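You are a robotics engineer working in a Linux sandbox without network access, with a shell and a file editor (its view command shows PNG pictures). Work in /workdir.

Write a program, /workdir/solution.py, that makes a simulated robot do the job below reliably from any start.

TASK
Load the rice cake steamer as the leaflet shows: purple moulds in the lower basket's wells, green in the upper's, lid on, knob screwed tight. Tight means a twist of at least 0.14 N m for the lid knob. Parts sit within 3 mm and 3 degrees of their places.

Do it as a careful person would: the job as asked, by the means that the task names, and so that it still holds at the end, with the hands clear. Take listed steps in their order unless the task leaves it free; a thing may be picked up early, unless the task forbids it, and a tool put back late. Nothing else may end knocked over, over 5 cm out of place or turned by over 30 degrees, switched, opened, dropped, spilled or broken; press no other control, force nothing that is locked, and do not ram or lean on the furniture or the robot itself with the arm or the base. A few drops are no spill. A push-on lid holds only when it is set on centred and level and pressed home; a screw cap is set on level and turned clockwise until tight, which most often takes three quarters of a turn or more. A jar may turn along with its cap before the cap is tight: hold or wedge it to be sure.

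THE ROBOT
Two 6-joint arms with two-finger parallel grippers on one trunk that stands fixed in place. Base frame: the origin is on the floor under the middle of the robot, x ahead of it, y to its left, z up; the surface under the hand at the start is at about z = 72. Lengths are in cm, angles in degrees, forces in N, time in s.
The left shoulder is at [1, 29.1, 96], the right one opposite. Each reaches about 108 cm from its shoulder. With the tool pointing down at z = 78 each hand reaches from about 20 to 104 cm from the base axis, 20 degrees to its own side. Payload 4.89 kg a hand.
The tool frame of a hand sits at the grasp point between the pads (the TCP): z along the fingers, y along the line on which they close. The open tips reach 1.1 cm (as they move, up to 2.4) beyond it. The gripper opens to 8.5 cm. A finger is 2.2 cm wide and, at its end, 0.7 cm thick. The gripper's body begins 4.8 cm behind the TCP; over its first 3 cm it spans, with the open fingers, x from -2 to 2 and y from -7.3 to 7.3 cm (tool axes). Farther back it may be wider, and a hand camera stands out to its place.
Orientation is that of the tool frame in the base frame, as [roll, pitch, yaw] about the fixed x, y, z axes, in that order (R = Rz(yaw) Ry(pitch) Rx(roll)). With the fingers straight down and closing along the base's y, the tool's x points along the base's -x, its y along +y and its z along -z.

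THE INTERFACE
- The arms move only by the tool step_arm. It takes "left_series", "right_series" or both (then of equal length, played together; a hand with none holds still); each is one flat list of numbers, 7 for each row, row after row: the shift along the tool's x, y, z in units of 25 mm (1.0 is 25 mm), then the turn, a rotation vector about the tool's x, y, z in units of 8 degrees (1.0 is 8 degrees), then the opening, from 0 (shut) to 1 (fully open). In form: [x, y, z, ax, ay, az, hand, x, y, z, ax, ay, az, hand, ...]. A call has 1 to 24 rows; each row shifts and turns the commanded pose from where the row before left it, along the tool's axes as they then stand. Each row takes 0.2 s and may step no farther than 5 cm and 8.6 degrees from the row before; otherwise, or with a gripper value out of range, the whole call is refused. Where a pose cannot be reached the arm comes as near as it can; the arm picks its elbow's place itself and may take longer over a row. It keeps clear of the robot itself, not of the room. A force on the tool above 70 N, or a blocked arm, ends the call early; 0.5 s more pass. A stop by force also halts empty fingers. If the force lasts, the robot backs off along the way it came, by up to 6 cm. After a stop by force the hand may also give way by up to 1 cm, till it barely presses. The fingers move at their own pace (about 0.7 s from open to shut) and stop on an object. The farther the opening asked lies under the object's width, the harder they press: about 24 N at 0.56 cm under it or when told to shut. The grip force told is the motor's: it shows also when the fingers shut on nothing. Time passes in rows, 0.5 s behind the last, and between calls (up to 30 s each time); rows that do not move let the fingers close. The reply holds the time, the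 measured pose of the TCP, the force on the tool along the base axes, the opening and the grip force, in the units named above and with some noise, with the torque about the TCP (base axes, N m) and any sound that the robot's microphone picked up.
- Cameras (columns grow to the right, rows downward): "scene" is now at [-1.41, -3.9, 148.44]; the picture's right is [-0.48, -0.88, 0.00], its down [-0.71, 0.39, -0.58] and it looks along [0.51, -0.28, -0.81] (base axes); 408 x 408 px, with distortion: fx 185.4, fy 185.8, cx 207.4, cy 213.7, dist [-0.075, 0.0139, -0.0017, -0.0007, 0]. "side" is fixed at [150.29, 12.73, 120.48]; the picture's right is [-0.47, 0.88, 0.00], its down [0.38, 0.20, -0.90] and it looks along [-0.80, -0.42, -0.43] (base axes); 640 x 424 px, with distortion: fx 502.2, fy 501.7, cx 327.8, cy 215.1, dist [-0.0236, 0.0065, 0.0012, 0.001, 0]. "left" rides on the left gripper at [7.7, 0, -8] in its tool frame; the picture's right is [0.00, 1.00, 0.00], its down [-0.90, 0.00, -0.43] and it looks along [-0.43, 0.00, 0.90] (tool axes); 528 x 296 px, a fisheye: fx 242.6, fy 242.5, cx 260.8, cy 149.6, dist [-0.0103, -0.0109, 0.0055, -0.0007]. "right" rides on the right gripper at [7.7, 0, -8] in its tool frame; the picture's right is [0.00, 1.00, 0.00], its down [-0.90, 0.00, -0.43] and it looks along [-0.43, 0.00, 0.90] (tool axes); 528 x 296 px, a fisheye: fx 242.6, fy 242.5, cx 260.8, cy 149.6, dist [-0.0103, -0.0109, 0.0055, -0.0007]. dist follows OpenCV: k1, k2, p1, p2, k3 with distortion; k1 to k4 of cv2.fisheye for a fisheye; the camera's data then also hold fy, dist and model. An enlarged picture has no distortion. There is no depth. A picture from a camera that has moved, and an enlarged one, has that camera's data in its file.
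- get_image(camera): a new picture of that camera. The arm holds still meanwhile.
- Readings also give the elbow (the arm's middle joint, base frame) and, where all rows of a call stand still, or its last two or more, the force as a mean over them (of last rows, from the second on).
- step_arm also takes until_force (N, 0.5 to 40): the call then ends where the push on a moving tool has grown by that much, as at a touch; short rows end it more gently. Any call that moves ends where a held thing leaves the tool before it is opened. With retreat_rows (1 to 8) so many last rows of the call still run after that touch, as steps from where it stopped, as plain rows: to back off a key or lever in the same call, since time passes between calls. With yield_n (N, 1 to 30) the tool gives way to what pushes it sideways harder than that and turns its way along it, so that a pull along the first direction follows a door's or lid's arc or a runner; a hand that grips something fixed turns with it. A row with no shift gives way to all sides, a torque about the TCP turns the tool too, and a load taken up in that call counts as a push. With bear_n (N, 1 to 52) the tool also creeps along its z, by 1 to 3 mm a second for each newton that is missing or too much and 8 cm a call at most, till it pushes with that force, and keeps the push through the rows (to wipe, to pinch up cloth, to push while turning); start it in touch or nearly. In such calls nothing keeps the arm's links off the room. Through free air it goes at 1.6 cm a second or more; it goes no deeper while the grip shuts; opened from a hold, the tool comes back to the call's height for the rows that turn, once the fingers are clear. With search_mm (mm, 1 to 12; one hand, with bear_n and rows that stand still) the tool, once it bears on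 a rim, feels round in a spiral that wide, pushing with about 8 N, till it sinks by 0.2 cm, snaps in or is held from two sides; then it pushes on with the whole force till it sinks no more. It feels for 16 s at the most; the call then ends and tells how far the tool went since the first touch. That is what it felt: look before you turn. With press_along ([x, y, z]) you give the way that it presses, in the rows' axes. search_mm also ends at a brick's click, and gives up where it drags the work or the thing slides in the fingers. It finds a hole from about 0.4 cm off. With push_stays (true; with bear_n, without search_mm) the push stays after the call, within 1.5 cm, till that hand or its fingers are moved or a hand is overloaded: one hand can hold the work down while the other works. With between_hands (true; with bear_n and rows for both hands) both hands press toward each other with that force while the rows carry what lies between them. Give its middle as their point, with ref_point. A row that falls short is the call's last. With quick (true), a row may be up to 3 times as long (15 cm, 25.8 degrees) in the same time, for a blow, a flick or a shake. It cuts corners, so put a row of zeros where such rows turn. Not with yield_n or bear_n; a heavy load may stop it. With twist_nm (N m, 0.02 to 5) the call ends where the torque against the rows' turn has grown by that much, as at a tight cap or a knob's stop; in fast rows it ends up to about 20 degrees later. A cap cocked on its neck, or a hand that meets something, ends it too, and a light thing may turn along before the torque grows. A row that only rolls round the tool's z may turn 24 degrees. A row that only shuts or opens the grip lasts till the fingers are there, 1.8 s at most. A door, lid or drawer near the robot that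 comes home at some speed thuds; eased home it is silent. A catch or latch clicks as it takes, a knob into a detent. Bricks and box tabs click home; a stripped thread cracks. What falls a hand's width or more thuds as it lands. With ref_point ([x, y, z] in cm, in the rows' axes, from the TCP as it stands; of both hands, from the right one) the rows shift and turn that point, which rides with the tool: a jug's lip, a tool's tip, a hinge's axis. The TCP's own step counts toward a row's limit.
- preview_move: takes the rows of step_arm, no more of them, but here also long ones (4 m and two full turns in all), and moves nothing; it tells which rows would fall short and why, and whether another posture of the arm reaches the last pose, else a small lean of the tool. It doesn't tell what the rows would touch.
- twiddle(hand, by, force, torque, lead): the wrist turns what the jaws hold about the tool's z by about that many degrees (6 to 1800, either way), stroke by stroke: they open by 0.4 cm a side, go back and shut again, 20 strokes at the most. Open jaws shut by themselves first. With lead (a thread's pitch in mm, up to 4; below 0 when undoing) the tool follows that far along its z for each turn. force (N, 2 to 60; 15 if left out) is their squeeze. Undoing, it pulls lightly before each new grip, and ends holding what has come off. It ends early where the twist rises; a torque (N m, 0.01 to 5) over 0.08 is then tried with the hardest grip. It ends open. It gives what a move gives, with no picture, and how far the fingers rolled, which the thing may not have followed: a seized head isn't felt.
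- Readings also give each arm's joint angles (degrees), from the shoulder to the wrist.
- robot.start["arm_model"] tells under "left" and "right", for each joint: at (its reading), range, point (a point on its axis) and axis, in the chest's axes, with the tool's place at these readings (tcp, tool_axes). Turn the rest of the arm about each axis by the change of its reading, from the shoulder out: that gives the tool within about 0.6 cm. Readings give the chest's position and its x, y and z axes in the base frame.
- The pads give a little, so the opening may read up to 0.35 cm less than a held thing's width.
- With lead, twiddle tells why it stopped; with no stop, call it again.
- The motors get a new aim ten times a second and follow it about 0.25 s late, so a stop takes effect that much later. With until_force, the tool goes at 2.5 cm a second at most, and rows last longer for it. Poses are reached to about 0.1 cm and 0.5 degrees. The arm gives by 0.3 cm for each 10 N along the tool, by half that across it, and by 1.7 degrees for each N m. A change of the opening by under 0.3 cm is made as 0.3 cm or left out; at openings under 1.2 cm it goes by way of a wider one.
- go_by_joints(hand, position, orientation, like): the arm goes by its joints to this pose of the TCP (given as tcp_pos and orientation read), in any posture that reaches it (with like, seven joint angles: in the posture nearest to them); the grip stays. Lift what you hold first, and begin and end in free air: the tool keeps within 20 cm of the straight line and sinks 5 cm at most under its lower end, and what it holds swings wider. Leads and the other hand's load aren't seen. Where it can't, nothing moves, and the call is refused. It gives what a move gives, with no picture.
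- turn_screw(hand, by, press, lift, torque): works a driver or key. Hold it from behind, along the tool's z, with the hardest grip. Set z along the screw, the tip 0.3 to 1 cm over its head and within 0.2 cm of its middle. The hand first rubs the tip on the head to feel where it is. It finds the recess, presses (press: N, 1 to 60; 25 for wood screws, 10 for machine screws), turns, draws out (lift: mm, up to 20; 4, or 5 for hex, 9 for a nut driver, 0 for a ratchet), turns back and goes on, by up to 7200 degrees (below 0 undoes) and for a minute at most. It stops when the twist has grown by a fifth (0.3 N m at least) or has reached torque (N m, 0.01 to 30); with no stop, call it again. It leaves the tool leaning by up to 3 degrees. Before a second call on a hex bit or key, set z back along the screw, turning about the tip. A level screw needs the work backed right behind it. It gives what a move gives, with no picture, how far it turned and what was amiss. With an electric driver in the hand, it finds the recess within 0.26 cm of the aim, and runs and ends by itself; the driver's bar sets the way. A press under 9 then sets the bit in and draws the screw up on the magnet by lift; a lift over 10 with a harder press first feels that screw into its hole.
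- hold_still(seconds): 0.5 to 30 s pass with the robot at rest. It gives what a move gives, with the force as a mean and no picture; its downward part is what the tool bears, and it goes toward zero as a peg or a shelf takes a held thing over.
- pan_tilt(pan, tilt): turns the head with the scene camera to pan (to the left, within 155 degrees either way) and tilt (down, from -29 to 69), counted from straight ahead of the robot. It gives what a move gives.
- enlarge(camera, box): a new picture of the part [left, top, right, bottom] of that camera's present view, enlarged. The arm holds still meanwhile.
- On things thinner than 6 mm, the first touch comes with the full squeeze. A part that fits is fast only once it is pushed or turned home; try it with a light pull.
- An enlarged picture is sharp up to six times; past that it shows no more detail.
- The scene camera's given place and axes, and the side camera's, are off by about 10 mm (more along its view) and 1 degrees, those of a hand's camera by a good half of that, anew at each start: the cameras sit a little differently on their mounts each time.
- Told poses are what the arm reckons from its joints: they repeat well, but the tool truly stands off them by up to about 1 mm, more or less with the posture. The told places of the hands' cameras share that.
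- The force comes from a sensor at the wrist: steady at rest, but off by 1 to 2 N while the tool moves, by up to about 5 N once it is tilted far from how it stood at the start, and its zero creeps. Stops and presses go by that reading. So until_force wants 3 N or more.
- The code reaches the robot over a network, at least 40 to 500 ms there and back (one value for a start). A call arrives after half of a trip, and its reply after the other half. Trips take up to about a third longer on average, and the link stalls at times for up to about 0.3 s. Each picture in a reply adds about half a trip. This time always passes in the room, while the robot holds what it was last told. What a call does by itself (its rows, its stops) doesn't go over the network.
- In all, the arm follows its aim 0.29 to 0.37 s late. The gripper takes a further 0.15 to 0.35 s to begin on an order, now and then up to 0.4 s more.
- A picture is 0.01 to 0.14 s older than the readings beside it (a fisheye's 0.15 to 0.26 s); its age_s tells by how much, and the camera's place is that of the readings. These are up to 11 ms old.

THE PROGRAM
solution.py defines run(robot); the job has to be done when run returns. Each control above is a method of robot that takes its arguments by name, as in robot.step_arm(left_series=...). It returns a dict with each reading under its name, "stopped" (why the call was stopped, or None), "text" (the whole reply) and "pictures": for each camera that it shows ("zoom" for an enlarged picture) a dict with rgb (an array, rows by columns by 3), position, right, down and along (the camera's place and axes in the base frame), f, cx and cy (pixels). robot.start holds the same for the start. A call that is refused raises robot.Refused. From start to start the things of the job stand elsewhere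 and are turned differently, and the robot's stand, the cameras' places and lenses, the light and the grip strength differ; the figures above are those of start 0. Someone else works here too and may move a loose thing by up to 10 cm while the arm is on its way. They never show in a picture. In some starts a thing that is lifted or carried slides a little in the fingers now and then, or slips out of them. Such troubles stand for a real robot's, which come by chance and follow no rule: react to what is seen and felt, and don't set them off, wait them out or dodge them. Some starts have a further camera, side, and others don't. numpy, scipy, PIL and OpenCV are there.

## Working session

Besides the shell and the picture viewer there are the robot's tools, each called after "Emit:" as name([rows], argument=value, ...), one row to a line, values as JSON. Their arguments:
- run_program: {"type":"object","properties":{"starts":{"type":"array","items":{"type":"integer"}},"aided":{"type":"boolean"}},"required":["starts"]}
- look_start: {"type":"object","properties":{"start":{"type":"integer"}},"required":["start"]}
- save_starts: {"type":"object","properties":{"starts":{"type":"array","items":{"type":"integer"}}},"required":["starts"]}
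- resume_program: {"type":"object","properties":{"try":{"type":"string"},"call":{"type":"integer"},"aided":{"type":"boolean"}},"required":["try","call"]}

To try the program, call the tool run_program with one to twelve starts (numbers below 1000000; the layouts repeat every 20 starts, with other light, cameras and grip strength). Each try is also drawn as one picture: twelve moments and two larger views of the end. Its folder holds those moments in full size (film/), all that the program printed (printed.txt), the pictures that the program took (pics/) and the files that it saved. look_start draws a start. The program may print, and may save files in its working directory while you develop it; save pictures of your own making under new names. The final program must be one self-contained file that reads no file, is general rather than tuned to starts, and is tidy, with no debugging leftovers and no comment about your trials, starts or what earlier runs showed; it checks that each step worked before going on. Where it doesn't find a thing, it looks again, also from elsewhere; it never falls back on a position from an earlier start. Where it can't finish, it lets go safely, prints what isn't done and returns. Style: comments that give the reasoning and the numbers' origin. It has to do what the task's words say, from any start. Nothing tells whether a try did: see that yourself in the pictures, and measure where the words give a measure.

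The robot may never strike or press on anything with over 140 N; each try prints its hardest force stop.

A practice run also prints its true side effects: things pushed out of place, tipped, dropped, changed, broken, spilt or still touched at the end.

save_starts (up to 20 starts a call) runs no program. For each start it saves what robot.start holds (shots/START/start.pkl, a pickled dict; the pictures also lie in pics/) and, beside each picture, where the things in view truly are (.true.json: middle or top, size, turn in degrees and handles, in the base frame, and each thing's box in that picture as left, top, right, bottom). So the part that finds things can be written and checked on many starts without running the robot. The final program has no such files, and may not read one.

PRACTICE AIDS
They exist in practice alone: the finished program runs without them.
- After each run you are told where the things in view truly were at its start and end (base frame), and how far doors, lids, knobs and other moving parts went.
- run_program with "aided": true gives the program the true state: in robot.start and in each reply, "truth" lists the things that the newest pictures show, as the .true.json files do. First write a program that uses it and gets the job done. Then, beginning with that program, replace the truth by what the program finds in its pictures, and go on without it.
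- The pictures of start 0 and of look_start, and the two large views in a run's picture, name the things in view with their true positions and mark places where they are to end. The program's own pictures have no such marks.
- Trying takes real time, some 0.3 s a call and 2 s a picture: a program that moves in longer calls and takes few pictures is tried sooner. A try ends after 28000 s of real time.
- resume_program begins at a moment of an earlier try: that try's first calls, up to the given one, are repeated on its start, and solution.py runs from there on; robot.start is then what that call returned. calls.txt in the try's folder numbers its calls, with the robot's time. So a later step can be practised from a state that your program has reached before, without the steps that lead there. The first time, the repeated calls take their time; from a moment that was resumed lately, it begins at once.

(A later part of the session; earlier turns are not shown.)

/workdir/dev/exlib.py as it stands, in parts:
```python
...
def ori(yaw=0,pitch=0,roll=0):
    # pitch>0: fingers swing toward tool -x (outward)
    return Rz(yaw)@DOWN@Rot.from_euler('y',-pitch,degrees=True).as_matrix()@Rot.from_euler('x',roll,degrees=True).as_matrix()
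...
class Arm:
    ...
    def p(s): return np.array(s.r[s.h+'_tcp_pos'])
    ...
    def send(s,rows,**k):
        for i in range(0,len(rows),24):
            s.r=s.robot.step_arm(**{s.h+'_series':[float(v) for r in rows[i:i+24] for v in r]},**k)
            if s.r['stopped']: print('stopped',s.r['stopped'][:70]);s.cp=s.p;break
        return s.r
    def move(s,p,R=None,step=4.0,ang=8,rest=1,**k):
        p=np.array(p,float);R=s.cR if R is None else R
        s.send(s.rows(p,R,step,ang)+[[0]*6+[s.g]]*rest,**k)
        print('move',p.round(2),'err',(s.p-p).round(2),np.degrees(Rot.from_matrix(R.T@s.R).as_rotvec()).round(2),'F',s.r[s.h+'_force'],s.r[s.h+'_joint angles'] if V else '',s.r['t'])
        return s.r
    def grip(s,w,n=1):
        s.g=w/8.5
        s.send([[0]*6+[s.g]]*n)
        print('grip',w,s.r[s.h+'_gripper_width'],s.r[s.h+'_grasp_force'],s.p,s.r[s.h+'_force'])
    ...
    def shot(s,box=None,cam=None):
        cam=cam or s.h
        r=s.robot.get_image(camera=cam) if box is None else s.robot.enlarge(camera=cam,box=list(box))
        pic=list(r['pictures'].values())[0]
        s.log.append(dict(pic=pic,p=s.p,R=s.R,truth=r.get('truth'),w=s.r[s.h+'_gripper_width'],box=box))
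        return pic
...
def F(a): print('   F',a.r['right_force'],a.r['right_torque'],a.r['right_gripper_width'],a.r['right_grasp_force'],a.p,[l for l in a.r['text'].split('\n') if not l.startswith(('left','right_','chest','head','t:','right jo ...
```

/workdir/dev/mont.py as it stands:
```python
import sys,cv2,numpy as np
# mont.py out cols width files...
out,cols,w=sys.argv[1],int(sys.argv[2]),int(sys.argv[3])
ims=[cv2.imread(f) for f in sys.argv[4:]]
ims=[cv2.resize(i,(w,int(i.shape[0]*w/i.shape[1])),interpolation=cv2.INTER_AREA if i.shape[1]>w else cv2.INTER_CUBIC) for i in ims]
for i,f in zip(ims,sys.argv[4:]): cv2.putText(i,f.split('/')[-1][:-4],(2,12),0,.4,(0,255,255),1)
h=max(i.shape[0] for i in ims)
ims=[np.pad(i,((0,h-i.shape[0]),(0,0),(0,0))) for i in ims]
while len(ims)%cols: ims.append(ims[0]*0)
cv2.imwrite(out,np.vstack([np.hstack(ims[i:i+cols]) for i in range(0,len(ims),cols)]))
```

Emit:
resume_program(try="005_start0", call=88, aided=true)

```text
start 0: the program ran to its end; ended at 316 s after 75 calls; force stops 0; side effects: rs knob is still touched; picture: runs/006_start0/film.png
truly, at the start (base frame, cm): steamer pot middle [72.0, -32.7, 74.7], turned -180.0 degrees; steamer basket middle [96.0, -35.2, 74.4], turned 146.0 degrees; purple cake mould middle [84.6, -13.7, 73.4], turned 46.0 degrees; purple cake mould middle [92.3, -18.3, 73.4], turned 155.0 degrees; purple cake mould middle [61.3, -17.7, 73.4], turned -158.0 degrees; purple cake mould middle [70.8, -12.0, 73.4], turned -73.0 degrees; purple cake mould middle [54.3, -18.4, 73.4], turned -86.0 degrees; steamer basket middle [47.6, -35.7, 74.4], turned -145.0 degrees; green cake mould middle [53.9, -12.3, 73.4], turned -174.0 degrees; green cake mould middle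 [74.6, -20.5, 73.4], turned 90.0 degrees; green cake mould middle [29.7, -17.2, 73.4], turned 1.0 degrees; green cake mould middle [35.8, -14.7, 73.4], turned 57.0 degrees; green cake mould middle [45.4, -12.4, 73.4], turned -64.0 degrees; steamer lid middle [107.1, -18.5, 73.9], turned 176.0 degrees; lid knob middle [43.6, -53.0, 73.4], turned 131.0 degrees; steamer leaflet middle [73.2, -54.2, 85.3], turned 180.0 degrees
truly, at the end (base frame, cm): steamer pot middle [71.9, -32.6, 74.7], turned 180.0 degrees; steamer basket middle [71.9, -32.4, 79.1], turned 178.0 degrees; purple cake mould middle [84.6, -13.7, 73.4], turned 46.0 degrees; purple cake mould middle [92.3, -18.3, 73.4], turned 155.0 degrees; purple cake mould middle [71.8, -37.1, 78.5], turned -158.0 degrees; purple cake mould middle [76.2, -34.0, 78.5], turned -75.0 degrees; purple cake mould middle [74.8, -28.8, 78.5], turned -83.0 degrees; steamer basket middle [47.6, -35.7, 74.4], turned -145.0 degrees; green cake mould middle [53.9, -12.3, 73.4], turned -174.0 degrees; green cake mould middle [74.6, -20.5, 73.4], turned 90.0 degrees; green cake mould middle [29.7, -17.2, 73.4], turned 1.0 degrees; green cake mould middle [35.8, -14.7, 73.4], turned 57.0 degrees; green cake mould middle [45.4, -12.4, 73.4], turned -64.0 degrees; steamer lid middle [71.9, -32.3, 82.7], turned 34.0 degrees; lid knob middle [71.9, -32.3, 85.0], turned -13.0 degrees; steamer leaflet middle [73.2, -54.2, 85.3], turned 180.0 degrees
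100.] err [ 0.11 -0.07  0.05] [0.  0.2 0. ] F [0.5, 0.4, -0.8]  165.4
move [ 43.6 -53.   90. ] err [ 0.1  -0.11  0.05] [-0.1  0.3  0. ] F [0.5, 0.2, -0.7]  167.3
move [ 43.6 -53.   82. ] err [ 0.08 -0.09  0.09] [0.  0.3 0. ] F [0.2, 0.2, -0.2]  168.6
move [ 43.6  -53.    75.65] err [ 0.08 -0.13  0.04] [0.  0.3 0. ] F [0.4, 0.2, -0.4]  172.1
grip 0 3.19 23.8 [ 43.68 -53.13  75.7 ] [0.4, 0.0, -0.4]
   F [0.4, 0.0, -0.4] [0.0, 0.05, -0.01] 3.19 23.8 [ 43.68 -53.13  75.7 ] []
   TRUE lid knob [43.6, -53.2, 73.4] 132.0 0 [72.0, 74.7]
move [ 43.6 -53.   95. ] err [ 0.07 -0.09 -0.01] [0.  0.3 0. ] F [0.5, 0.5, -1.1]  176.6
move [ 45. -35.  95.] err [ 0.02 -0.05  0.01] [ 0.   0.1 -0.4] F [0.9, 0.0, -0.5]  178.7
   TRUE steamer lid [72.0, -32.7, 82.7] 177.0 0 [80.8, 84.7]
move [ 72.05 -32.63  95.  ] err [-0.03  0.04 -0.1 ] [ 0.   0.1 -0.5] F [0.6, 0.3, -1.0]  181.3
move [ 72.05 -32.63  88.95] err [ 0.04  0.01 -0.04] [ 0.   0.2 -0.4] F [0.2, 0.2, -0.8]  183.1
   TRUE lid knob [72.1, -32.7, 86.6] 132.0 0 [85.2, 87.9]
stopped stopped in row 7 (right hand): the force on the tool changed by as muc
move [ 72.05 -32.63  86.85] err [0.02 0.01 1.36] [ 0.   0.2 -0.4] F [0.6, 0.3, -0.3]  185.3
   F [0.6, 0.3, -0.3] [-0.03, 0.07, 0.01] 3.19 24.1 [ 72.07 -32.62  88.21] ["stopped in row 7 (right hand): the force on the tool changed by as much as was asked; the commanded pose now lies on the row's line, as far along as the tool got"]
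   TRUE lid knob [72.0, -32.7, 85.9] 132.0 0 [84.5, 87.2]
   F [0.1, 0.5, -0.4] [-0.06, 0.01, 0.01] 4.81 0.1 [ 72.12 -32.65  88.07] ['fingers rolled: 720.0', 'strokes: 6']
[179.9, -0.4, 179.6] 238.4
   TRUE lid knob [72.1, -32.7, 85.3] 135.0 0 [83.9, 86.6]
   TRUE steamer lid [72.1, -32.7, 82.7] 100.0 0 [80.8, 84.7]
   TRUE steamer basket [72.0, -32.7, 79.1] 178.0 0 [76.7, 81.5]
   F [0.2, 0.4, -0.5] [-0.05, 0.0, 0.01] 4.81 0.0 [ 72.14 -32.57  88.23] ['fingers rolled: 720.0', 'strokes: 6']
[179.9, -1.4, 179.6] 292.2
   TRUE lid knob [72.1, -32.6, 85.1] 135.0 0 [83.7, 86.4]
   TRUE steamer lid [72.1, -32.6, 82.7] 37.0 0 [80.8, 84.7]
   TRUE steamer basket [72.0, -32.7, 79.1] 178.0 0 [76.7, 81.5]
   F [0.6, 0.2, -0.7] [-0.02, 0.08, -0.01] 0.0 19.8 [ 72.21 -32.51  88.82] ['fingers rolled: 150.0', 'strokes: 2', 'stopped: the grip shut on nothing']
[179.4, -1.3, -150.4] 314.8
   TRUE lid knob [71.9, -32.3, 85.0] -13.0 0 [83.7, 86.4]
   TRUE steamer lid [71.9, -32.3, 82.7] 34.0 0 [80.8, 84.7]
   TRUE steamer basket [71.9, -32.4, 79.1] 178.0 0 [76.7, 81.5]
```

```bash
cd /workdir; head -48 runs/006_start0/printed.txt | cut -c1-170; P=runs/006_start0/pics; python3 dev/mont.py m.png 5 380 $(ls $P/*zoom.png | tail -13) $(ls $P/*right.png | tail -2)
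```

```text
move [ 85. -22.  98.] err [-0.08 -0.02  0.02] [ 0.   0.2 -0.3] F [0.1, -0.1, -0.1]  111.8
move [ 95. -22.  95.] err [-0.11  0.1   0.06] [ 0.38  0.1  -0.29] F [1.4, -0.6, 0.7] [0.8, 47.8, 0.0, 71.0, 161.4, 77.2, 166.5] 115.0
move [106.27 -18.79  87.34] err [-0.08  0.09 -0.07] [ 0.38 -0.   -0.29] F [1.8, -0.7, 0.6] [2.9, 71.6, 0.0, 35.6, 149.9, 78.6, 168.0] 116.7
move [106.27 -18.79  79.84] err [-0.1   0.11 -0.04] [ 0.28  0.1  -0.29] F [2.2, -0.5, 0.9] [2.9, 77.4, 0.0, 34.9, 155.3, 78.6, 168.0] 118.5
stopped stopped in row 16 (right hand): the force on the tool changed by as mu
move [106.27 -18.79  76.74] err [-0.12  0.09  0.57] [ 0.28  0.1  -0.29] F [1.6, -0.5, 1.2]  122.6
   F [1.6, -0.5, 1.2] [0.01, 0.17, 0.16] 2.04 0.1 [106.15 -18.7   77.31] ["stopped in row 16 (right hand): the force on the tool changed by as much as was asked; the comm
   TRUE steamer lid [107.1, -18.5, 73.9] 176.0 0 [72.0, 75.9]
move [106.15 -18.7   77.46] err [ 0.01  0.   -0.03] [ 0.28  0.1  -0.29] F [1.8, -0.8, 0.5]  123.8
grip 0 0.57 22.5 [106.16 -18.7   77.44] [1.8, -0.5, 0.9]
   F [1.8, -0.5, 0.9] [0.0, 0.19, 0.17] 0.57 22.5 [106.16 -18.7   77.44] []
   TRUE steamer lid [107.1, -18.5, 73.9] 176.0 0 [72.0, 75.9]
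move [106.15 -18.7   80.46] err [ 0.02  0.01 -0.04] [ 0.28  0.1  -0.29] F [1.8, -0.4, -0.9]  127.2
   F [1.8, -0.4, -0.9] [-0.02, 0.18, 0.14] 0.57 22.3 [106.17 -18.69  80.42] []
   TRUE steamer lid [107.1, -18.5, 76.9] 176.0 0 [75.0, 78.9]
move [101.15 -18.7   91.46] err [ 0.11 -0.01  0.02] [ 0.28  0.1  -0.29] F [2.5, -0.4, -0.8]  130.3
   F [2.5, -0.4, -0.8] [-0.01, 0.27, 0.16] 0.57 22.4 [101.26 -18.71  91.48] []
   TRUE steamer lid [102.2, -18.5, 88.0] 176.0 0 [86.0, 90.0]
move [ 71.1  -32.95  91.46] err [ 0.19 -0.24  0.05] [ 0.28  0.1  -0.29] F [1.8, -0.3, -0.2] [-12.0, 24.4, 0.0, 120.8, 184.8, 68.7, 156.3] 135.2
   F [1.8, -0.3, -0.2] [-0.05, 0.24, 0.14] 0.57 22.5 [ 71.29 -33.19  91.51] []
   TRUE steamer lid [72.2, -33.0, 88.0] 176.0 0 [86.0, 90.0]
move [ 71.1  -32.45  87.76] err [ 0.14 -0.22  0.08] [ 0.28  0.1  -0.29] F [1.6, 0.0, -0.4]  137.2
stopped stopped in row 12 (right hand): the force on the tool changed by as mu
move [ 71.1  -32.45  85.46] err [ 0.1  -0.29  1.07] [ 0.38  0.1  -0.29] F [2.0, -0.8, 1.1]  140.2
   F [2.0, -0.8, 1.1] [-0.04, 0.23, 0.12] 0.57 22.1 [ 71.2  -32.74  86.53] ["stopped in row 12 (right hand): the force on the tool changed by as much as was asked; the co
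   TRUE steamer lid [72.1, -32.5, 83.0] 176.0 2 [80.8, 85.3]
   TRUE steamer basket [72.1, -32.6, 79.1] 179.0 0 [76.7, 81.5]
move [ 71.1  -32.45  87.76] err [0.02 0.09 0.  ] [ 0.28  0.1  -0.29] F [1.9, -0.6, -0.6]  142.0
move [ 71.1  -32.65  87.76] err [ 0.02  0.05 -0.03] [ 0.28  0.1  -0.29] F [1.9, -0.2, -0.8]  143.3
stopped stopped in row 11 (right hand): the force on the tool changed by as mu
move [ 71.1  -32.65  85.46] err [0.03 0.01 1.09] [ 0.31  0.2  -0.22] F [2.1, -0.7, 0.9]  146.2
   F [2.1, -0.7, 0.9] [-0.02, 0.22, 0.11] 0.57 22.7 [ 71.13 -32.64  86.55] ["stopped in row 11 (right hand): the force on the tool changed by as much as was asked; the co
   TRUE steamer lid [72.0, -32.4, 83.1] 176.0 2 [80.8, 85.4]
   TRUE steamer basket [72.0, -32.6, 79.1] 179.0 0 [76.7, 81.5]
move [ 71.1  -32.65  87.76] err [-0.07  0.07 -0.01] [ 0.28  0.1  -0.29] F [1.5, -0.4, -1.1]  148.0
move [ 71.1  -32.95  87.76] err [ 0.03  0.09 -0.06] [ 0.28  0.1  -0.29] F [1.9, -0.1, -0.8]  149.3
stopped stopped in row 14 (right hand): the force on the tool changed by as mu
move [ 71.1  -32.95  85.46] err [-0.03  0.04  0.77] [ 0.28  0.2  -0.29] F [1.7, -0.4, 0.6]  152.6
   F [1.7, -0.4, 0.6] [-0.04, 0.15, 0.15] 0.57 22.2 [ 71.07 -32.91  86.23] ["stopped in row 14 (right hand): the force on the tool changed by as much as was asked; the co
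   TRUE steamer lid [72.0, -32.7, 82.7] 177.0 0 [80.8, 84.7]
   TRUE steamer basket [72.0, -32.6, 79.1] 179.0 0 [76.7, 81.5]
grip 2 1.99 0.0 [ 71.07 -32.91  86.23] [1.8, -0.3, 0.6]
move [ 71.07 -32.91  94.23] err [-0.05  0.04 -0.02] [ 0.28  0.1  -0.29] F [2.3, -0.5, 0.1]  156.1
   TRUE steamer lid [72.0, -32.7, 82.7] 177.0 0 [80.8, 84.7]
move [ 72.05 -32.75 102.  ] err [0.03 0.03 0.  ] [ 0.1  0.3 -0.3] F [0.0, 0.5, -0.6]  159.5
move [ 72.05 -32.75 100.  ] err [0.06 0.04 0.  ] [0.  0.3 0. ] F [0.6, 0.3, -0.1]  162.6
move [ 45. -40. 100.] err [ 0.11 -0.07  0.05] [0.  0.2 0. ] F [0.5, 0.4, -0.8]  165.4
move [ 43.6 -53.   90. ] err [ 0.1  -0.11  0.05] [-0.1  0.3  0. ] F [0.5, 0.2, -0.7]  167.3
```

View /workdir/m.png

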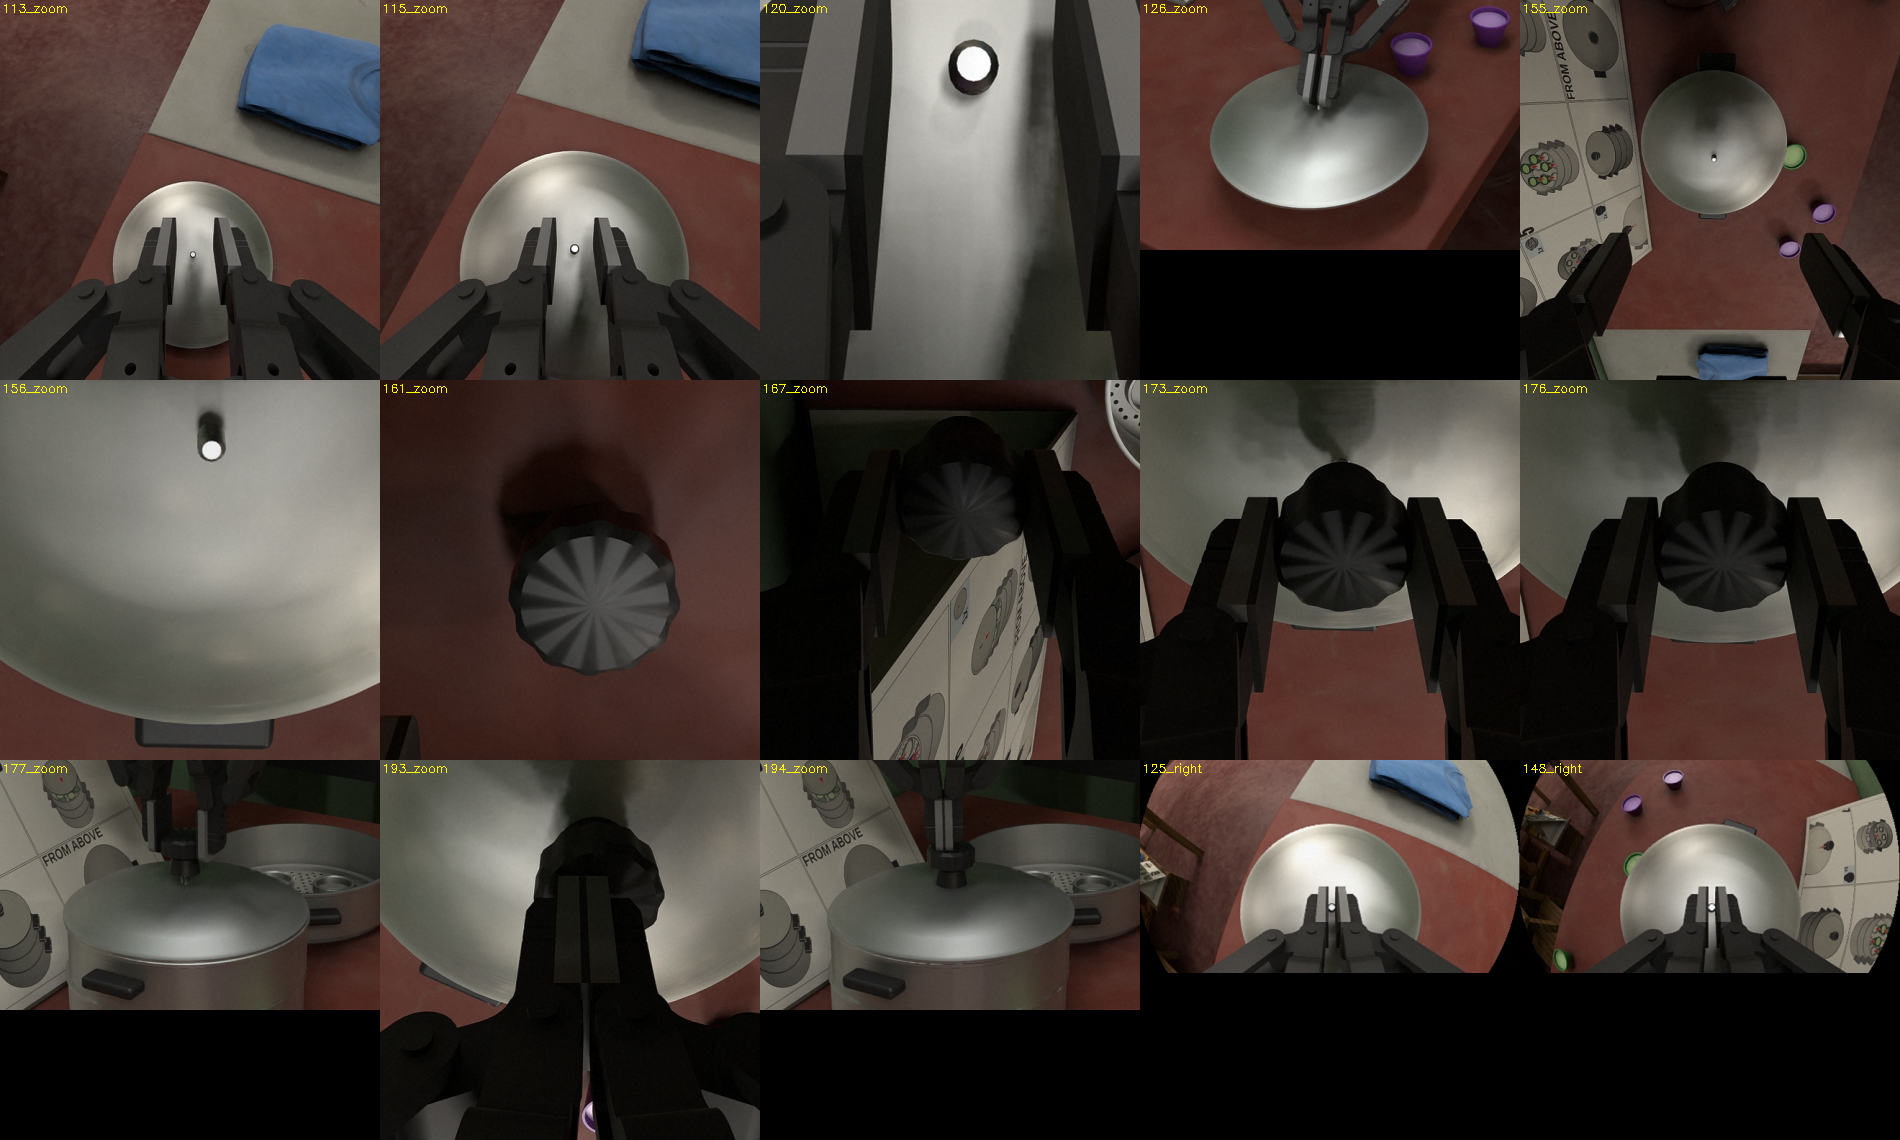

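```bash
cd /workdir/dev && cat > e5.py <<'E'
def run(robot):
    a=Arm(robot)
    def rep(tag): print(tag,a.p,a.r['right_orientation'],a.r['right_joint angles'])
    rep('start')
    for i in range(12): a.send([[0.02/2.5,0,0,0,0,0,1]]);rep('x')
    for i in range(10): a.send([[0,0,0,0.1/8,0,0,1]]);rep('rx')
    a.send([[0,0.03/2.5,0,0,0,0,1]]*20);rep('y20')
    a.send([[0,-0.03/2.5,0,0,0,0,1]]*20);rep('y-20')
    for i in range(3):
        a.send([[0,0,0,0,0,1,1]]*5);rep('rz')
        a.send([[0,0,0,0,0,-1,1]]*5);rep('-rz')
    for i in range(3):
        a.send([[0,1,0,0,0,0,1]]*3);rep('y')
        a.send([[0,0,0,0,0,0,1]]*3);rep('  rest')
        a.send([[0,-1,0,0,0,0,1]]*3);rep('-y')
E
cat exlib.py e5.py > ../solution.py
```

```text
(no output)
```

Emit:
run_program(starts=[0], aided=true)

```text
start 0: the program ran to its end; ended at 51 s after 39 calls; force stops 0; side effects: none; picture: runs/007_start0/film.png
truly, at the start (base frame, cm): steamer pot middle [72.0, -32.7, 74.7], turned -180.0 degrees; steamer basket middle [96.0, -35.2, 74.4], turned 146.0 degrees; purple cake mould middle [84.6, -13.7, 73.4], turned 46.0 degrees; purple cake mould middle [92.3, -18.3, 73.4], turned 155.0 degrees; purple cake mould middle [61.3, -17.7, 73.4], turned -158.0 degrees; purple cake mould middle [70.8, -12.0, 73.4], turned -73.0 degrees; purple cake mould middle [54.3, -18.4, 73.4], turned -86.0 degrees; steamer basket middle [47.6, -35.7, 74.4], turned -145.0 degrees; green cake mould middle [53.9, -12.3, 73.4], turned -174.0 degrees; green cake mould middle [74.6, -20.5, 73.4], turned 90.0 degrees; green cake mould middle [29.7, -17.2, 73.4], turned 1.0 degrees; green cake mould middle [35.8, -14.7, 73.4], turned 57.0 degrees; green cake mould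 middle [45.4, -12.4, 73.4], turned -64.0 degrees; steamer lid middle [107.1, -18.5, 73.9], turned 176.0 degrees; lid knob middle [43.6, -53.0, 73.4], turned 131.0 degrees; steamer leaflet middle [73.2, -54.2, 85.3], turned 180.0 degrees
truly, at the end (base frame, cm): steamer pot middle [72.0, -32.7, 74.7], turned -180.0 degrees; steamer basket middle [96.0, -35.2, 74.4], turned 146.0 degrees; purple cake mould middle [84.6, -13.7, 73.4], turned 46.0 degrees; purple cake mould middle [92.3, -18.3, 73.4], turned 155.0 degrees; purple cake mould middle [61.3, -17.7, 73.4], turned -158.0 degrees; purple cake mould middle [70.8, -12.0, 73.4], turned -73.0 degrees; purple cake mould middle [54.3, -18.4, 73.4], turned -86.0 degrees; steamer basket middle [47.6, -35.7, 74.4], turned -145.0 degrees; green cake mould middle [53.9, -12.3, 73.4], turned -174.0 degrees; green cake mould middle [74.6, -20.5, 73.4], turned 90.0 degrees; green cake mould middle [29.7, -17.2, 73.4], turned 1.0 degrees; green cake mould middle [35.8, -14.7, 73.4], turned 57.0 degrees; green cake mould middle [45.4, -12.4, 73.4], turned -64.0 degrees; steamer lid middle [107.1, -18.5, 73.9], turned 176.0 degrees; lid knob middle [43.6, -53.0, 73.4], turned 131.0 degrees; steamer leaflet middle [73.2, -54.2, 85.3], turned 180.0 degrees
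0, 113.7, 101.5, 90.1, -13.6]
rx [ 47.38 -38.14 105.63] [-179.8, 0.1, -179.9] [-13.4, -12.4, 0.0, 113.7, 101.5, 90.1, -13.6]
rx [ 47.38 -38.14 105.63] [-179.8, 0.1, -179.9] [-13.4, -12.4, 0.0, 113.7, 101.5, 90.1, -13.6]
rx [ 47.38 -38.14 105.64] [-179.4, -0.1, -179.9] [-13.1, -12.3, 0.0, 113.6, 101.3, 90.6, -13.2]
rx [ 47.39 -38.13 105.63] [-179.4, -0.1, -179.9] [-13.1, -12.2, 0.0, 113.6, 101.4, 90.6, -13.2]
rx [ 47.39 -38.13 105.63] [-179.4, -0.1, -179.9] [-13.1, -12.2, 0.0, 113.6, 101.4, 90.6, -13.2]
rx [ 47.39 -38.13 105.62] [-179.1, 0.3, -179.9] [-13.0, -12.5, 0.0, 113.9, 101.9, 90.8, -13.2]
rx [ 47.38 -38.13 105.63] [-179.1, 0.3, -179.9] [-13.0, -12.5, 0.0, 113.9, 101.9, 90.8, -13.2]
rx [ 47.38 -38.13 105.63] [-179.1, 0.3, -179.9] [-13.0, -12.5, 0.0, 113.9, 101.9, 90.8, -13.2]
rx [ 47.37 -38.14 105.64] [-178.7, 0.1, -179.9] [-12.7, -12.3, 0.0, 113.7, 101.8, 91.2, -12.9]
y20 [ 47.37 -37.57 105.65] [-178.7, 0.1, -179.9] [-11.9, -12.3, 0.0, 113.6, 101.8, 91.2, -12.1]
y-20 [ 47.32 -38.14 105.65] [-178.7, 0.1, -179.9] [-12.7, -12.4, 0.0, 113.8, 101.7, 91.2, -12.9]
rz [ 47.32 -38.17 105.66] [-179.1, 0.7, 140.1] [-12.8, -12.4, 0.0, 113.7, 101.5, 91.2, 27.1]
-rz [ 47.33 -38.17 105.67] [-178.8, 0.1, -179.9] [-12.8, -12.4, 0.0, 113.7, 101.7, 91.1, -13.0]
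rz [ 47.32 -38.17 105.65] [-178.9, 0.7, 140.2] [-12.8, -12.3, 0.0, 113.6, 101.4, 91.2, 27.0]
-rz [ 47.32 -38.2  105.66] [-179.1, 0.2, -179.8] [-13.0, -12.5, 0.0, 113.8, 101.7, 90.9, -13.2]
rz [ 47.33 -38.17 105.67] [-178.9, 0.7, 140.0] [-12.8, -12.2, 0.0, 113.6, 101.4, 91.3, 27.3]
-rz [ 47.34 -38.2  105.66] [-179.0, 0.2, -180.0] [-13.0, -12.4, 0.0, 113.8, 101.7, 90.9, -13.0]
y [ 47.32 -30.65 105.46] [-178.7, 0.1, -179.7] [-2.1, -10.2, 0.0, 112.3, 102.2, 91.3, -2.4]
  rest [ 47.32 -30.68 105.47] [-178.9, 0.1, -179.7] [-2.2, -10.3, 0.0, 112.3, 102.2, 91.1, -2.6]
-y [ 47.3  -38.25 105.65] [-179.0, 0.2, -179.7] [-13.1, -12.5, 0.0, 113.9, 101.7, 90.9, -13.4]
y [ 47.31 -30.65 105.48] [-178.7, 0.1, -179.7] [-2.1, -10.2, 0.0, 112.3, 102.2, 91.3, -2.4]
  rest [ 47.31 -30.66 105.48] [-178.9, 0.1, -179.7] [-2.2, -10.3, 0.0, 112.3, 102.2, 91.1, -2.5]
-y [ 47.33 -38.15 105.66] [-179.0, 0.2, -179.7] [-13.0, -12.5, 0.0, 113.8, 101.7, 90.9, -13.3]
y [ 47.33 -30.66 105.5 ] [-178.7, 0.1, -179.7] [-2.1, -10.2, 0.0, 112.2, 102.2, 91.3, -2.4]
  rest [ 47.33 -30.69 105.5 ] [-178.9, 0.1, -179.7] [-2.3, -10.2, 0.0, 112.2, 102.2, 91.1, -2.6]
-y [ 47.36 -38.18 105.59] [-179.0, 0.2, -179.7] [-13.0, -12.4, 0.0, 113.9, 101.8, 90.9, -13.3]
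```

```bash
cd /workdir; head -24 runs/007_start0/printed.txt | cut -c1-120
```

```text
start [ 47.6  -38.17 105.63] [-179.8, 0.1, -179.9] [-13.4, -12.1, 0.0, 113.5, 101.5, 90.1, -13.5]
x [ 47.61 -38.17 105.63] [-179.8, 0.1, -179.9] [-13.3, -12.1, 0.0, 113.5, 101.6, 90.1, -13.5]
x [ 47.61 -38.17 105.63] [-179.8, 0.1, -179.9] [-13.3, -12.1, 0.0, 113.5, 101.6, 90.1, -13.5]
x [ 47.61 -38.17 105.63] [-179.8, 0.1, -179.9] [-13.3, -12.1, 0.0, 113.5, 101.6, 90.1, -13.5]
x [ 47.47 -38.2  105.64] [-179.8, 0.1, -179.9] [-13.5, -12.3, 0.0, 113.6, 101.5, 90.1, -13.6]
x [ 47.48 -38.2  105.64] [-179.8, 0.1, -179.9] [-13.4, -12.3, 0.0, 113.6, 101.5, 90.1, -13.6]
x [ 47.48 -38.2  105.64] [-179.8, 0.1, -179.9] [-13.4, -12.3, 0.0, 113.6, 101.5, 90.1, -13.6]
x [ 47.48 -38.2  105.64] [-179.8, 0.1, -179.9] [-13.4, -12.3, 0.0, 113.6, 101.5, 90.1, -13.6]
x [ 47.48 -38.2  105.64] [-179.8, 0.1, -179.9] [-13.4, -12.3, 0.0, 113.6, 101.5, 90.1, -13.6]
x [ 47.38 -38.14 105.63] [-179.8, 0.1, -179.9] [-13.4, -12.4, 0.0, 113.7, 101.5, 90.1, -13.5]
x [ 47.38 -38.14 105.63] [-179.8, 0.1, -179.9] [-13.4, -12.4, 0.0, 113.7, 101.5, 90.1, -13.5]
x [ 47.38 -38.14 105.63] [-179.8, 0.1, -179.9] [-13.4, -12.4, 0.0, 113.7, 101.5, 90.1, -13.6]
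x [ 47.38 -38.14 105.63] [-179.8, 0.1, -179.9] [-13.4, -12.4, 0.0, 113.7, 101.5, 90.1, -13.6]
rx [ 47.38 -38.14 105.63] [-179.8, 0.1, -179.9] [-13.4, -12.4, 0.0, 113.7, 101.5, 90.1, -13.6]
rx [ 47.38 -38.14 105.63] [-179.8, 0.1, -179.9] [-13.4, -12.4, 0.0, 113.7, 101.5, 90.1, -13.6]
rx [ 47.38 -38.14 105.63] [-179.8, 0.1, -179.9] [-13.4, -12.4, 0.0, 113.7, 101.5, 90.1, -13.6]
rx [ 47.38 -38.14 105.64] [-179.4, -0.1, -179.9] [-13.1, -12.3, 0.0, 113.6, 101.3, 90.6, -13.2]
rx [ 47.39 -38.13 105.63] [-179.4, -0.1, -179.9] [-13.1, -12.2, 0.0, 113.6, 101.4, 90.6, -13.2]
rx [ 47.39 -38.13 105.63] [-179.4, -0.1, -179.9] [-13.1, -12.2, 0.0, 113.6, 101.4, 90.6, -13.2]
rx [ 47.39 -38.13 105.62] [-179.1, 0.3, -179.9] [-13.0, -12.5, 0.0, 113.9, 101.9, 90.8, -13.2]
rx [ 47.38 -38.13 105.63] [-179.1, 0.3, -179.9] [-13.0, -12.5, 0.0, 113.9, 101.9, 90.8, -13.2]
rx [ 47.38 -38.13 105.63] [-179.1, 0.3, -179.9] [-13.0, -12.5, 0.0, 113.9, 101.9, 90.8, -13.2]
rx [ 47.37 -38.14 105.64] [-178.7, 0.1, -179.9] [-12.7, -12.3, 0.0, 113.7, 101.8, 91.2, -12.9]
y20 [ 47.37 -37.57 105.65] [-178.7, 0.1, -179.9] [-11.9, -12.3, 0.0, 113.6, 101.8, 91.2, -12.1]
```

```bash
cd /workdir/dev && grep -n twiddle -B6 ../runs/006_start0/calls.txt | head -9; cat > e6.py <<'E'
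def run(robot):
    a=Arm(robot); a.g=0
    c=a.p.copy(); yaw=0
    def st():
        r=robot.get_image(camera='side')
        print('   ',[(t['name'][-5:],t['centre'],t['yaw'],t['tilt']) for t in r['truth'] if 'mould' not in t['name'] and 'leaf' not in t['name'] and t['centre'][0]>60])
    for i in range(12):
        n=7 if i==0 else 14
        a.r=robot.step_arm(right_series=[0,0,0,0,0,20/8,0]*n+[0,0,0,0,0,0,0]*2,bear_n=8,twist_nm=0.12)
        F(a);print(a.r['right_orientation'],a.r['t']);st()
        if a.r['stopped']: break
        a.grip(4.4)
        a.send([[0,0,0,0,0,-20/8,a.g]]*14)
        a.cp,a.cR=a.p,a.R
        a.move([c[0],c[1],a.p[2]],ori(140))
        a.grip(0)
    a.shot([270,140,360,230],'side')
    for i in range(4):
        a.r=robot.step_arm(right_series=[0,0,0,0,0,2/8,0]*3+[0,0,0,0,0,0,0]*3,bear_n=20)
        F(a);print(a.r['right_orientation'],a.r['t']);st()
E
cat exlib.py e6.py > ../solution.py
```

```text
144-144 183.2 s get_image
145-145 183.4 s enlarge
146-146 185.3 s step_arm
147-147 185.4 s get_image
148-148 185.6 s enlarge
149-149 185.7 s enlarge
150:150 238.4 s twiddle
151-151 238.5 s get_image
152-152 238.6 s get_image
```

Emit:
resume_program(try="006_start0", call=149, aided=true)

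```text
start 0: the program ran to its end; ended at 245 s after 35 calls; force stops 0; side effects: rs lid is still touched; rs knob is still touched; picture: runs/008_start0/film.png
truly, at the start (base frame, cm): steamer pot middle [72.0, -32.7, 74.7], turned -180.0 degrees; steamer basket middle [96.0, -35.2, 74.4], turned 146.0 degrees; purple cake mould middle [84.6, -13.7, 73.4], turned 46.0 degrees; purple cake mould middle [92.3, -18.3, 73.4], turned 155.0 degrees; purple cake mould middle [61.3, -17.7, 73.4], turned -158.0 degrees; purple cake mould middle [70.8, -12.0, 73.4], turned -73.0 degrees; purple cake mould middle [54.3, -18.4, 73.4], turned -86.0 degrees; steamer basket middle [47.6, -35.7, 74.4], turned -145.0 degrees; green cake mould middle [53.9, -12.3, 73.4], turned -174.0 degrees; green cake mould middle [74.6, -20.5, 73.4], turned 90.0 degrees; green cake mould middle [29.7, -17.2, 73.4], turned 1.0 degrees; green cake mould middle [35.8, -14.7, 73.4], turned 57.0 degrees; green cake mould middle [45.4, -12.4, 73.4], turned -64.0 degrees; steamer lid middle [107.1, -18.5, 73.9], turned 176.0 degrees; lid knob middle [43.6, -53.0, 73.4], turned 131.0 degrees; steamer leaflet middle [73.2, -54.2, 85.3], turned 180.0 degrees
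truly, at the end (base frame, cm): steamer pot middle [72.1, -32.7, 74.7], turned 180.0 degrees; steamer basket middle [72.1, -32.6, 79.1], turned 179.0 degrees; purple cake mould middle [84.6, -13.7, 73.4], turned 46.0 degrees; purple cake mould middle [92.3, -18.3, 73.4], turned 155.0 degrees; purple cake mould middle [72.0, -37.2, 78.5], turned -157.0 degrees; purple cake mould middle [76.4, -34.1, 78.5], turned -74.0 degrees; purple cake mould middle [75.0, -29.0, 78.5], turned -83.0 degrees; steamer basket middle [47.6, -35.7, 74.4], turned -145.0 degrees; green cake mould middle [53.9, -12.3, 73.4], turned -174.0 degrees; green cake mould middle [74.6, -20.5, 73.4], turned 90.0 degrees; green cake mould middle [29.7, -17.2, 73.4], turned 1.0 degrees; green cake mould middle [35.8, -14.7, 73.4], turned 57.0 degrees; green cake mould middle [45.4, -12.4, 73.4], turned -64.0 degrees; steamer lid middle [72.2, -32.7, 82.7], turned 176.0 degrees; lid knob middle [72.2, -32.7, 85.1], turned 81.0 degrees; steamer leaflet middle [73.2, -54.2, 85.3], turned 180.0 degrees
6.91] [0.7, 0.4, -0.8]
   F [-1.2, 0.1, 8.5] [-0.07, 0.16, 0.03] 3.23 23.8 [ 72.13 -32.59  86.82] []
[180.0, -0.1, 40.0] 213.3
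    [('r pot', [72.0, -32.7, 74.7], 180.0, 0), ('asket', [72.0, -32.6, 79.1], 179.0, 0), ('r lid', [72.1, -32.7, 82.7], 175.0, 0), (' knob', [72.1, -32.7, 85.2], 152.0, 0)]
grip 4.4 4.41 0.1 [ 72.12 -32.59  86.82] [0.7, 0.4, -0.4]
move [ 72.07 -32.6   86.43] err [ 0.02  0.   -0.01] [ 0.3 -0.3  0.4] F [0.0, 0.4, -0.6]  219.8
grip 0 3.19 24.0 [ 72.09 -32.59  86.43] [0.4, 0.7, -0.6]
   F [-1.9, -0.1, 8.5] [-0.02, 0.12, 0.03] 3.19 24.5 [ 72.12 -32.6   86.34] []
[180.0, -0.1, 39.6] 225.6
    [('r pot', [72.0, -32.7, 74.7], 180.0, 0), ('asket', [72.0, -32.6, 79.1], 179.0, 0), ('r lid', [72.1, -32.7, 82.7], 174.0, 0), (' knob', [72.1, -32.7, 85.1], -128.0, 0)]
grip 4.4 4.43 0.1 [ 72.12 -32.6   86.34] [0.2, 0.7, -0.4]
move [ 72.07 -32.6   85.94] err [ 0.01 -0.01  0.  ] [ 0.1 -0.1  0.4] F [0.9, 0.8, -0.3]  232.2
grip 0 3.23 24.1 [ 72.08 -32.59  85.95] [0.5, 0.7, -0.2]
   F [0.4, 0.4, -0.4] [-0.08, 0.0, -0.02] 3.23 23.8 [ 72.09 -32.6   85.92] ['stopped in row 7 (right hand): the torque grew by the amount asked; the commanded pose is now the measured one']
[180.0, 0.1, -167.6] 236.6
    [('r pot', [72.0, -32.7, 74.7], 180.0, 0), ('asket', [72.1, -32.6, 79.1], 179.0, 0), ('r lid', [72.1, -32.7, 82.7], 176.0, 0), (' knob', [72.1, -32.7, 85.1], 105.0, 0)]
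   F [-4.8, -0.2, 20.5] [-0.02, 0.16, 0.06] 3.23 23.6 [ 72.1 -32.6  85.9] []
[-179.9, 0.4, -173.1] 238.8
    [('r pot', [72.0, -32.7, 74.7], 180.0, 0), ('asket', [72.1, -32.6, 79.1], 179.0, 0), ('r lid', [72.1, -32.7, 82.7], 176.0, 0), (' knob', [72.1, -32.7, 85.1], 99.0, 0)]
   F [-5.2, -0.1, 20.7] [-0.13, 0.03, 0.06] 3.23 23.8 [ 72.13 -32.61  85.92] []
[-180.0, 0.4, -179.3] 240.9
    [('r pot', [72.1, -32.7, 74.7], 180.0, 0), ('asket', [72.1, -32.6, 79.1], 179.0, 0), ('r lid', [72.1, -32.7, 82.7], 176.0, 0), (' knob', [72.1, -32.7, 85.1], 93.0, 0)]
   F [-5.2, 0.1, 20.7] [-0.17, 0.01, 0.06] 3.23 23.4 [ 72.15 -32.61  85.92] []
[179.9, 0.4, 175.0] 242.9
    [('r pot', [72.1, -32.7, 74.7], 180.0, 0), ('asket', [72.1, -32.6, 79.1], 179.0, 0), ('r lid', [72.1, -32.7, 82.7], 176.0, 0), (' knob', [72.2, -32.7, 85.1], 87.0, 0)]
   F [-4.7, 0.1, 20.9] [-0.17, 0.11, 0.09] 3.23 23.4 [ 72.17 -32.61  85.92] []
[179.9, 0.3, 169.0] 244.9
    [('r pot', [72.1, -32.7, 74.7], 180.0, 0), ('asket', [72.1, -32.6, 79.1], 179.0, 0), ('r lid', [72.2, -32.7, 82.7], 176.0, 0), (' knob', [72.2, -32.7, 85.1], 81.0, 0)]
```

```bash
cd /workdir; grep -v '^grip 4\|^move' runs/008_start0/printed.txt | cut -c1-330
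```

```text
   F [-2.4, 0.0, 8.1] [-0.01, 0.16, 0.04] 3.19 23.4 [ 72.03 -32.6   87.7 ] []
[-179.9, -0.2, 39.9] 188.3
    [('r pot', [72.0, -32.7, 74.7], -180.0, 0), ('asket', [72.0, -32.6, 79.1], 179.0, 0), ('r lid', [72.1, -32.7, 82.7], 175.0, 0), (' knob', [72.1, -32.7, 85.4], -8.0, 0)]
grip 0 3.28 23.7 [ 72.05 -32.62  87.34] [0.6, 0.5, -0.2]
   F [-1.0, -0.5, 8.6] [0.02, 0.13, 0.02] 3.28 23.2 [ 72.03 -32.63  87.28] []
[179.8, -0.1, 40.2] 200.6
    [('r pot', [72.0, -32.7, 74.7], 180.0, 0), ('asket', [72.0, -32.6, 79.1], 179.0, 0), ('r lid', [72.1, -32.7, 82.7], 175.0, 0), (' knob', [72.1, -32.7, 85.3], 72.0, 0)]
grip 0 3.23 23.5 [ 72.07 -32.6   86.91] [0.7, 0.4, -0.8]
   F [-1.2, 0.1, 8.5] [-0.07, 0.16, 0.03] 3.23 23.8 [ 72.13 -32.59  86.82] []
[180.0, -0.1, 40.0] 213.3
    [('r pot', [72.0, -32.7, 74.7], 180.0, 0), ('asket', [72.0, -32.6, 79.1], 179.0, 0), ('r lid', [72.1, -32.7, 82.7], 175.0, 0), (' knob', [72.1, -32.7, 85.2], 152.0, 0)]
grip 0 3.19 24.0 [ 72.09 -32.59  86.43] [0.4, 0.7, -0.6]
   F [-1.9, -0.1, 8.5] [-0.02, 0.12, 0.03] 3.19 24.5 [ 72.12 -32.6   86.34] []
[180.0, -0.1, 39.6] 225.6
    [('r pot', [72.0, -32.7, 74.7], 180.0, 0), ('asket', [72.0, -32.6, 79.1], 179.0, 0), ('r lid', [72.1, -32.7, 82.7], 174.0, 0), (' knob', [72.1, -32.7, 85.1], -128.0, 0)]
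grip 0 3.23 24.1 [ 72.08 -32.59  85.95] [0.5, 0.7, -0.2]
   F [0.4, 0.4, -0.4] [-0.08, 0.0, -0.02] 3.23 23.8 [ 72.09 -32.6   85.92] ['stopped in row 7 (right hand): the torque grew by the amount asked; the commanded pose is now the measured one']
[180.0, 0.1, -167.6] 236.6
    [('r pot', [72.0, -32.7, 74.7], 180.0, 0), ('asket', [72.1, -32.6, 79.1], 179.0, 0), ('r lid', [72.1, -32.7, 82.7], 176.0, 0), (' knob', [72.1, -32.7, 85.1], 105.0, 0)]
   F [-4.8, -0.2, 20.5] [-0.02, 0.16, 0.06] 3.23 23.6 [ 72.1 -32.6  85.9] []
[-179.9, 0.4, -173.1] 238.8
    [('r pot', [72.0, -32.7, 74.7], 180.0, 0), ('asket', [72.1, -32.6, 79.1], 179.0, 0), ('r lid', [72.1, -32.7, 82.7], 176.0, 0), (' knob', [72.1, -32.7, 85.1], 99.0, 0)]
   F [-5.2, -0.1, 20.7] [-0.13, 0.03, 0.06] 3.23 23.8 [ 72.13 -32.61  85.92] []
[-180.0, 0.4, -179.3] 240.9
    [('r pot', [72.1, -32.7, 74.7], 180.0, 0), ('asket', [72.1, -32.6, 79.1], 179.0, 0), ('r lid', [72.1, -32.7, 82.7], 176.0, 0), (' knob', [72.1, -32.7, 85.1], 93.0, 0)]
   F [-5.2, 0.1, 20.7] [-0.17, 0.01, 0.06] 3.23 23.4 [ 72.15 -32.61  85.92] []
[179.9, 0.4, 175.0] 242.9
    [('r pot', [72.1, -32.7, 74.7], 180.0, 0), ('asket', [72.1, -32.6, 79.1], 179.0, 0), ('r lid', [72.1, -32.7, 82.7], 176.0, 0), (' knob', [72.2, -32.7, 85.1], 87.0, 0)]
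   F [-4.7, 0.1, 20.9] [-0.17, 0.11, 0.09] 3.23 23.4 [ 72.17 -32.61  85.92] []
[179.9, 0.3, 169.0] 244.9
    [('r pot', [72.1, -32.7, 74.7], 180.0, 0), ('asket', [72.1, -32.6, 79.1], 179.0, 0), ('r lid', [72.2, -32.7, 82.7], 176.0, 0), (' knob', [72.2, -32.7, 85.1], 81.0, 0)]
```

```bash
cd /workdir/dev && cat > e6.py <<'E'
def run(robot):
    a=Arm(robot); a.g=0
    c=a.p.copy(); yaw=0
    def st():
        r=robot.get_image(camera='side')
        print('   ',[(t['name'][-5:],t['centre'],t['yaw'],t['tilt']) for t in r['truth'] if ('lid' in t['name'] or 'basket' in t['name']) and t['centre'][0]>60])
    def G(): print(a.r['right_force'],a.r['right_torque'],a.r['right_gripper_width'],a.p,a.r['right_orientation'],a.r['t'],a.r['stopped'],[l for l in a.r['text'].split('\n') if not l.startswith(('left','right_','chest','head','t:','right joints','stopped'))])
    for i in range(12):
        n=7 if i==0 else 14
        a.r=robot.step_arm(right_series=[0,0,0,0,0,20/8,0]*n+[0,0,0,0,0,0,0]*2,bear_n=8,twist_nm=0.1)
        G();st()
        if a.r['stopped']: break
        a.g=4.4/8.5
        a.send([[0,0,0,0,0,0,a.g],[0,0,-.4/2.5,0,0,0,a.g]]+[[0,0,0,0,0,-20/8,a.g]]*14)
        a.cp,a.cR=a.p,a.R
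        a.move([c[0],c[1],87.35],ori(140))
        a.grip(0)
    a.shot([270,140,360,230],'side')
    for i in range(14):
        a.r=robot.step_arm(right_series=[0,0,0,0,0,2/8,0]*3+[0,0,0,0,0,0,0]*3,bear_n=20)
        G();st()
E
cat exlib.py e6.py > ../solution.py
```

```text
(no output)
```

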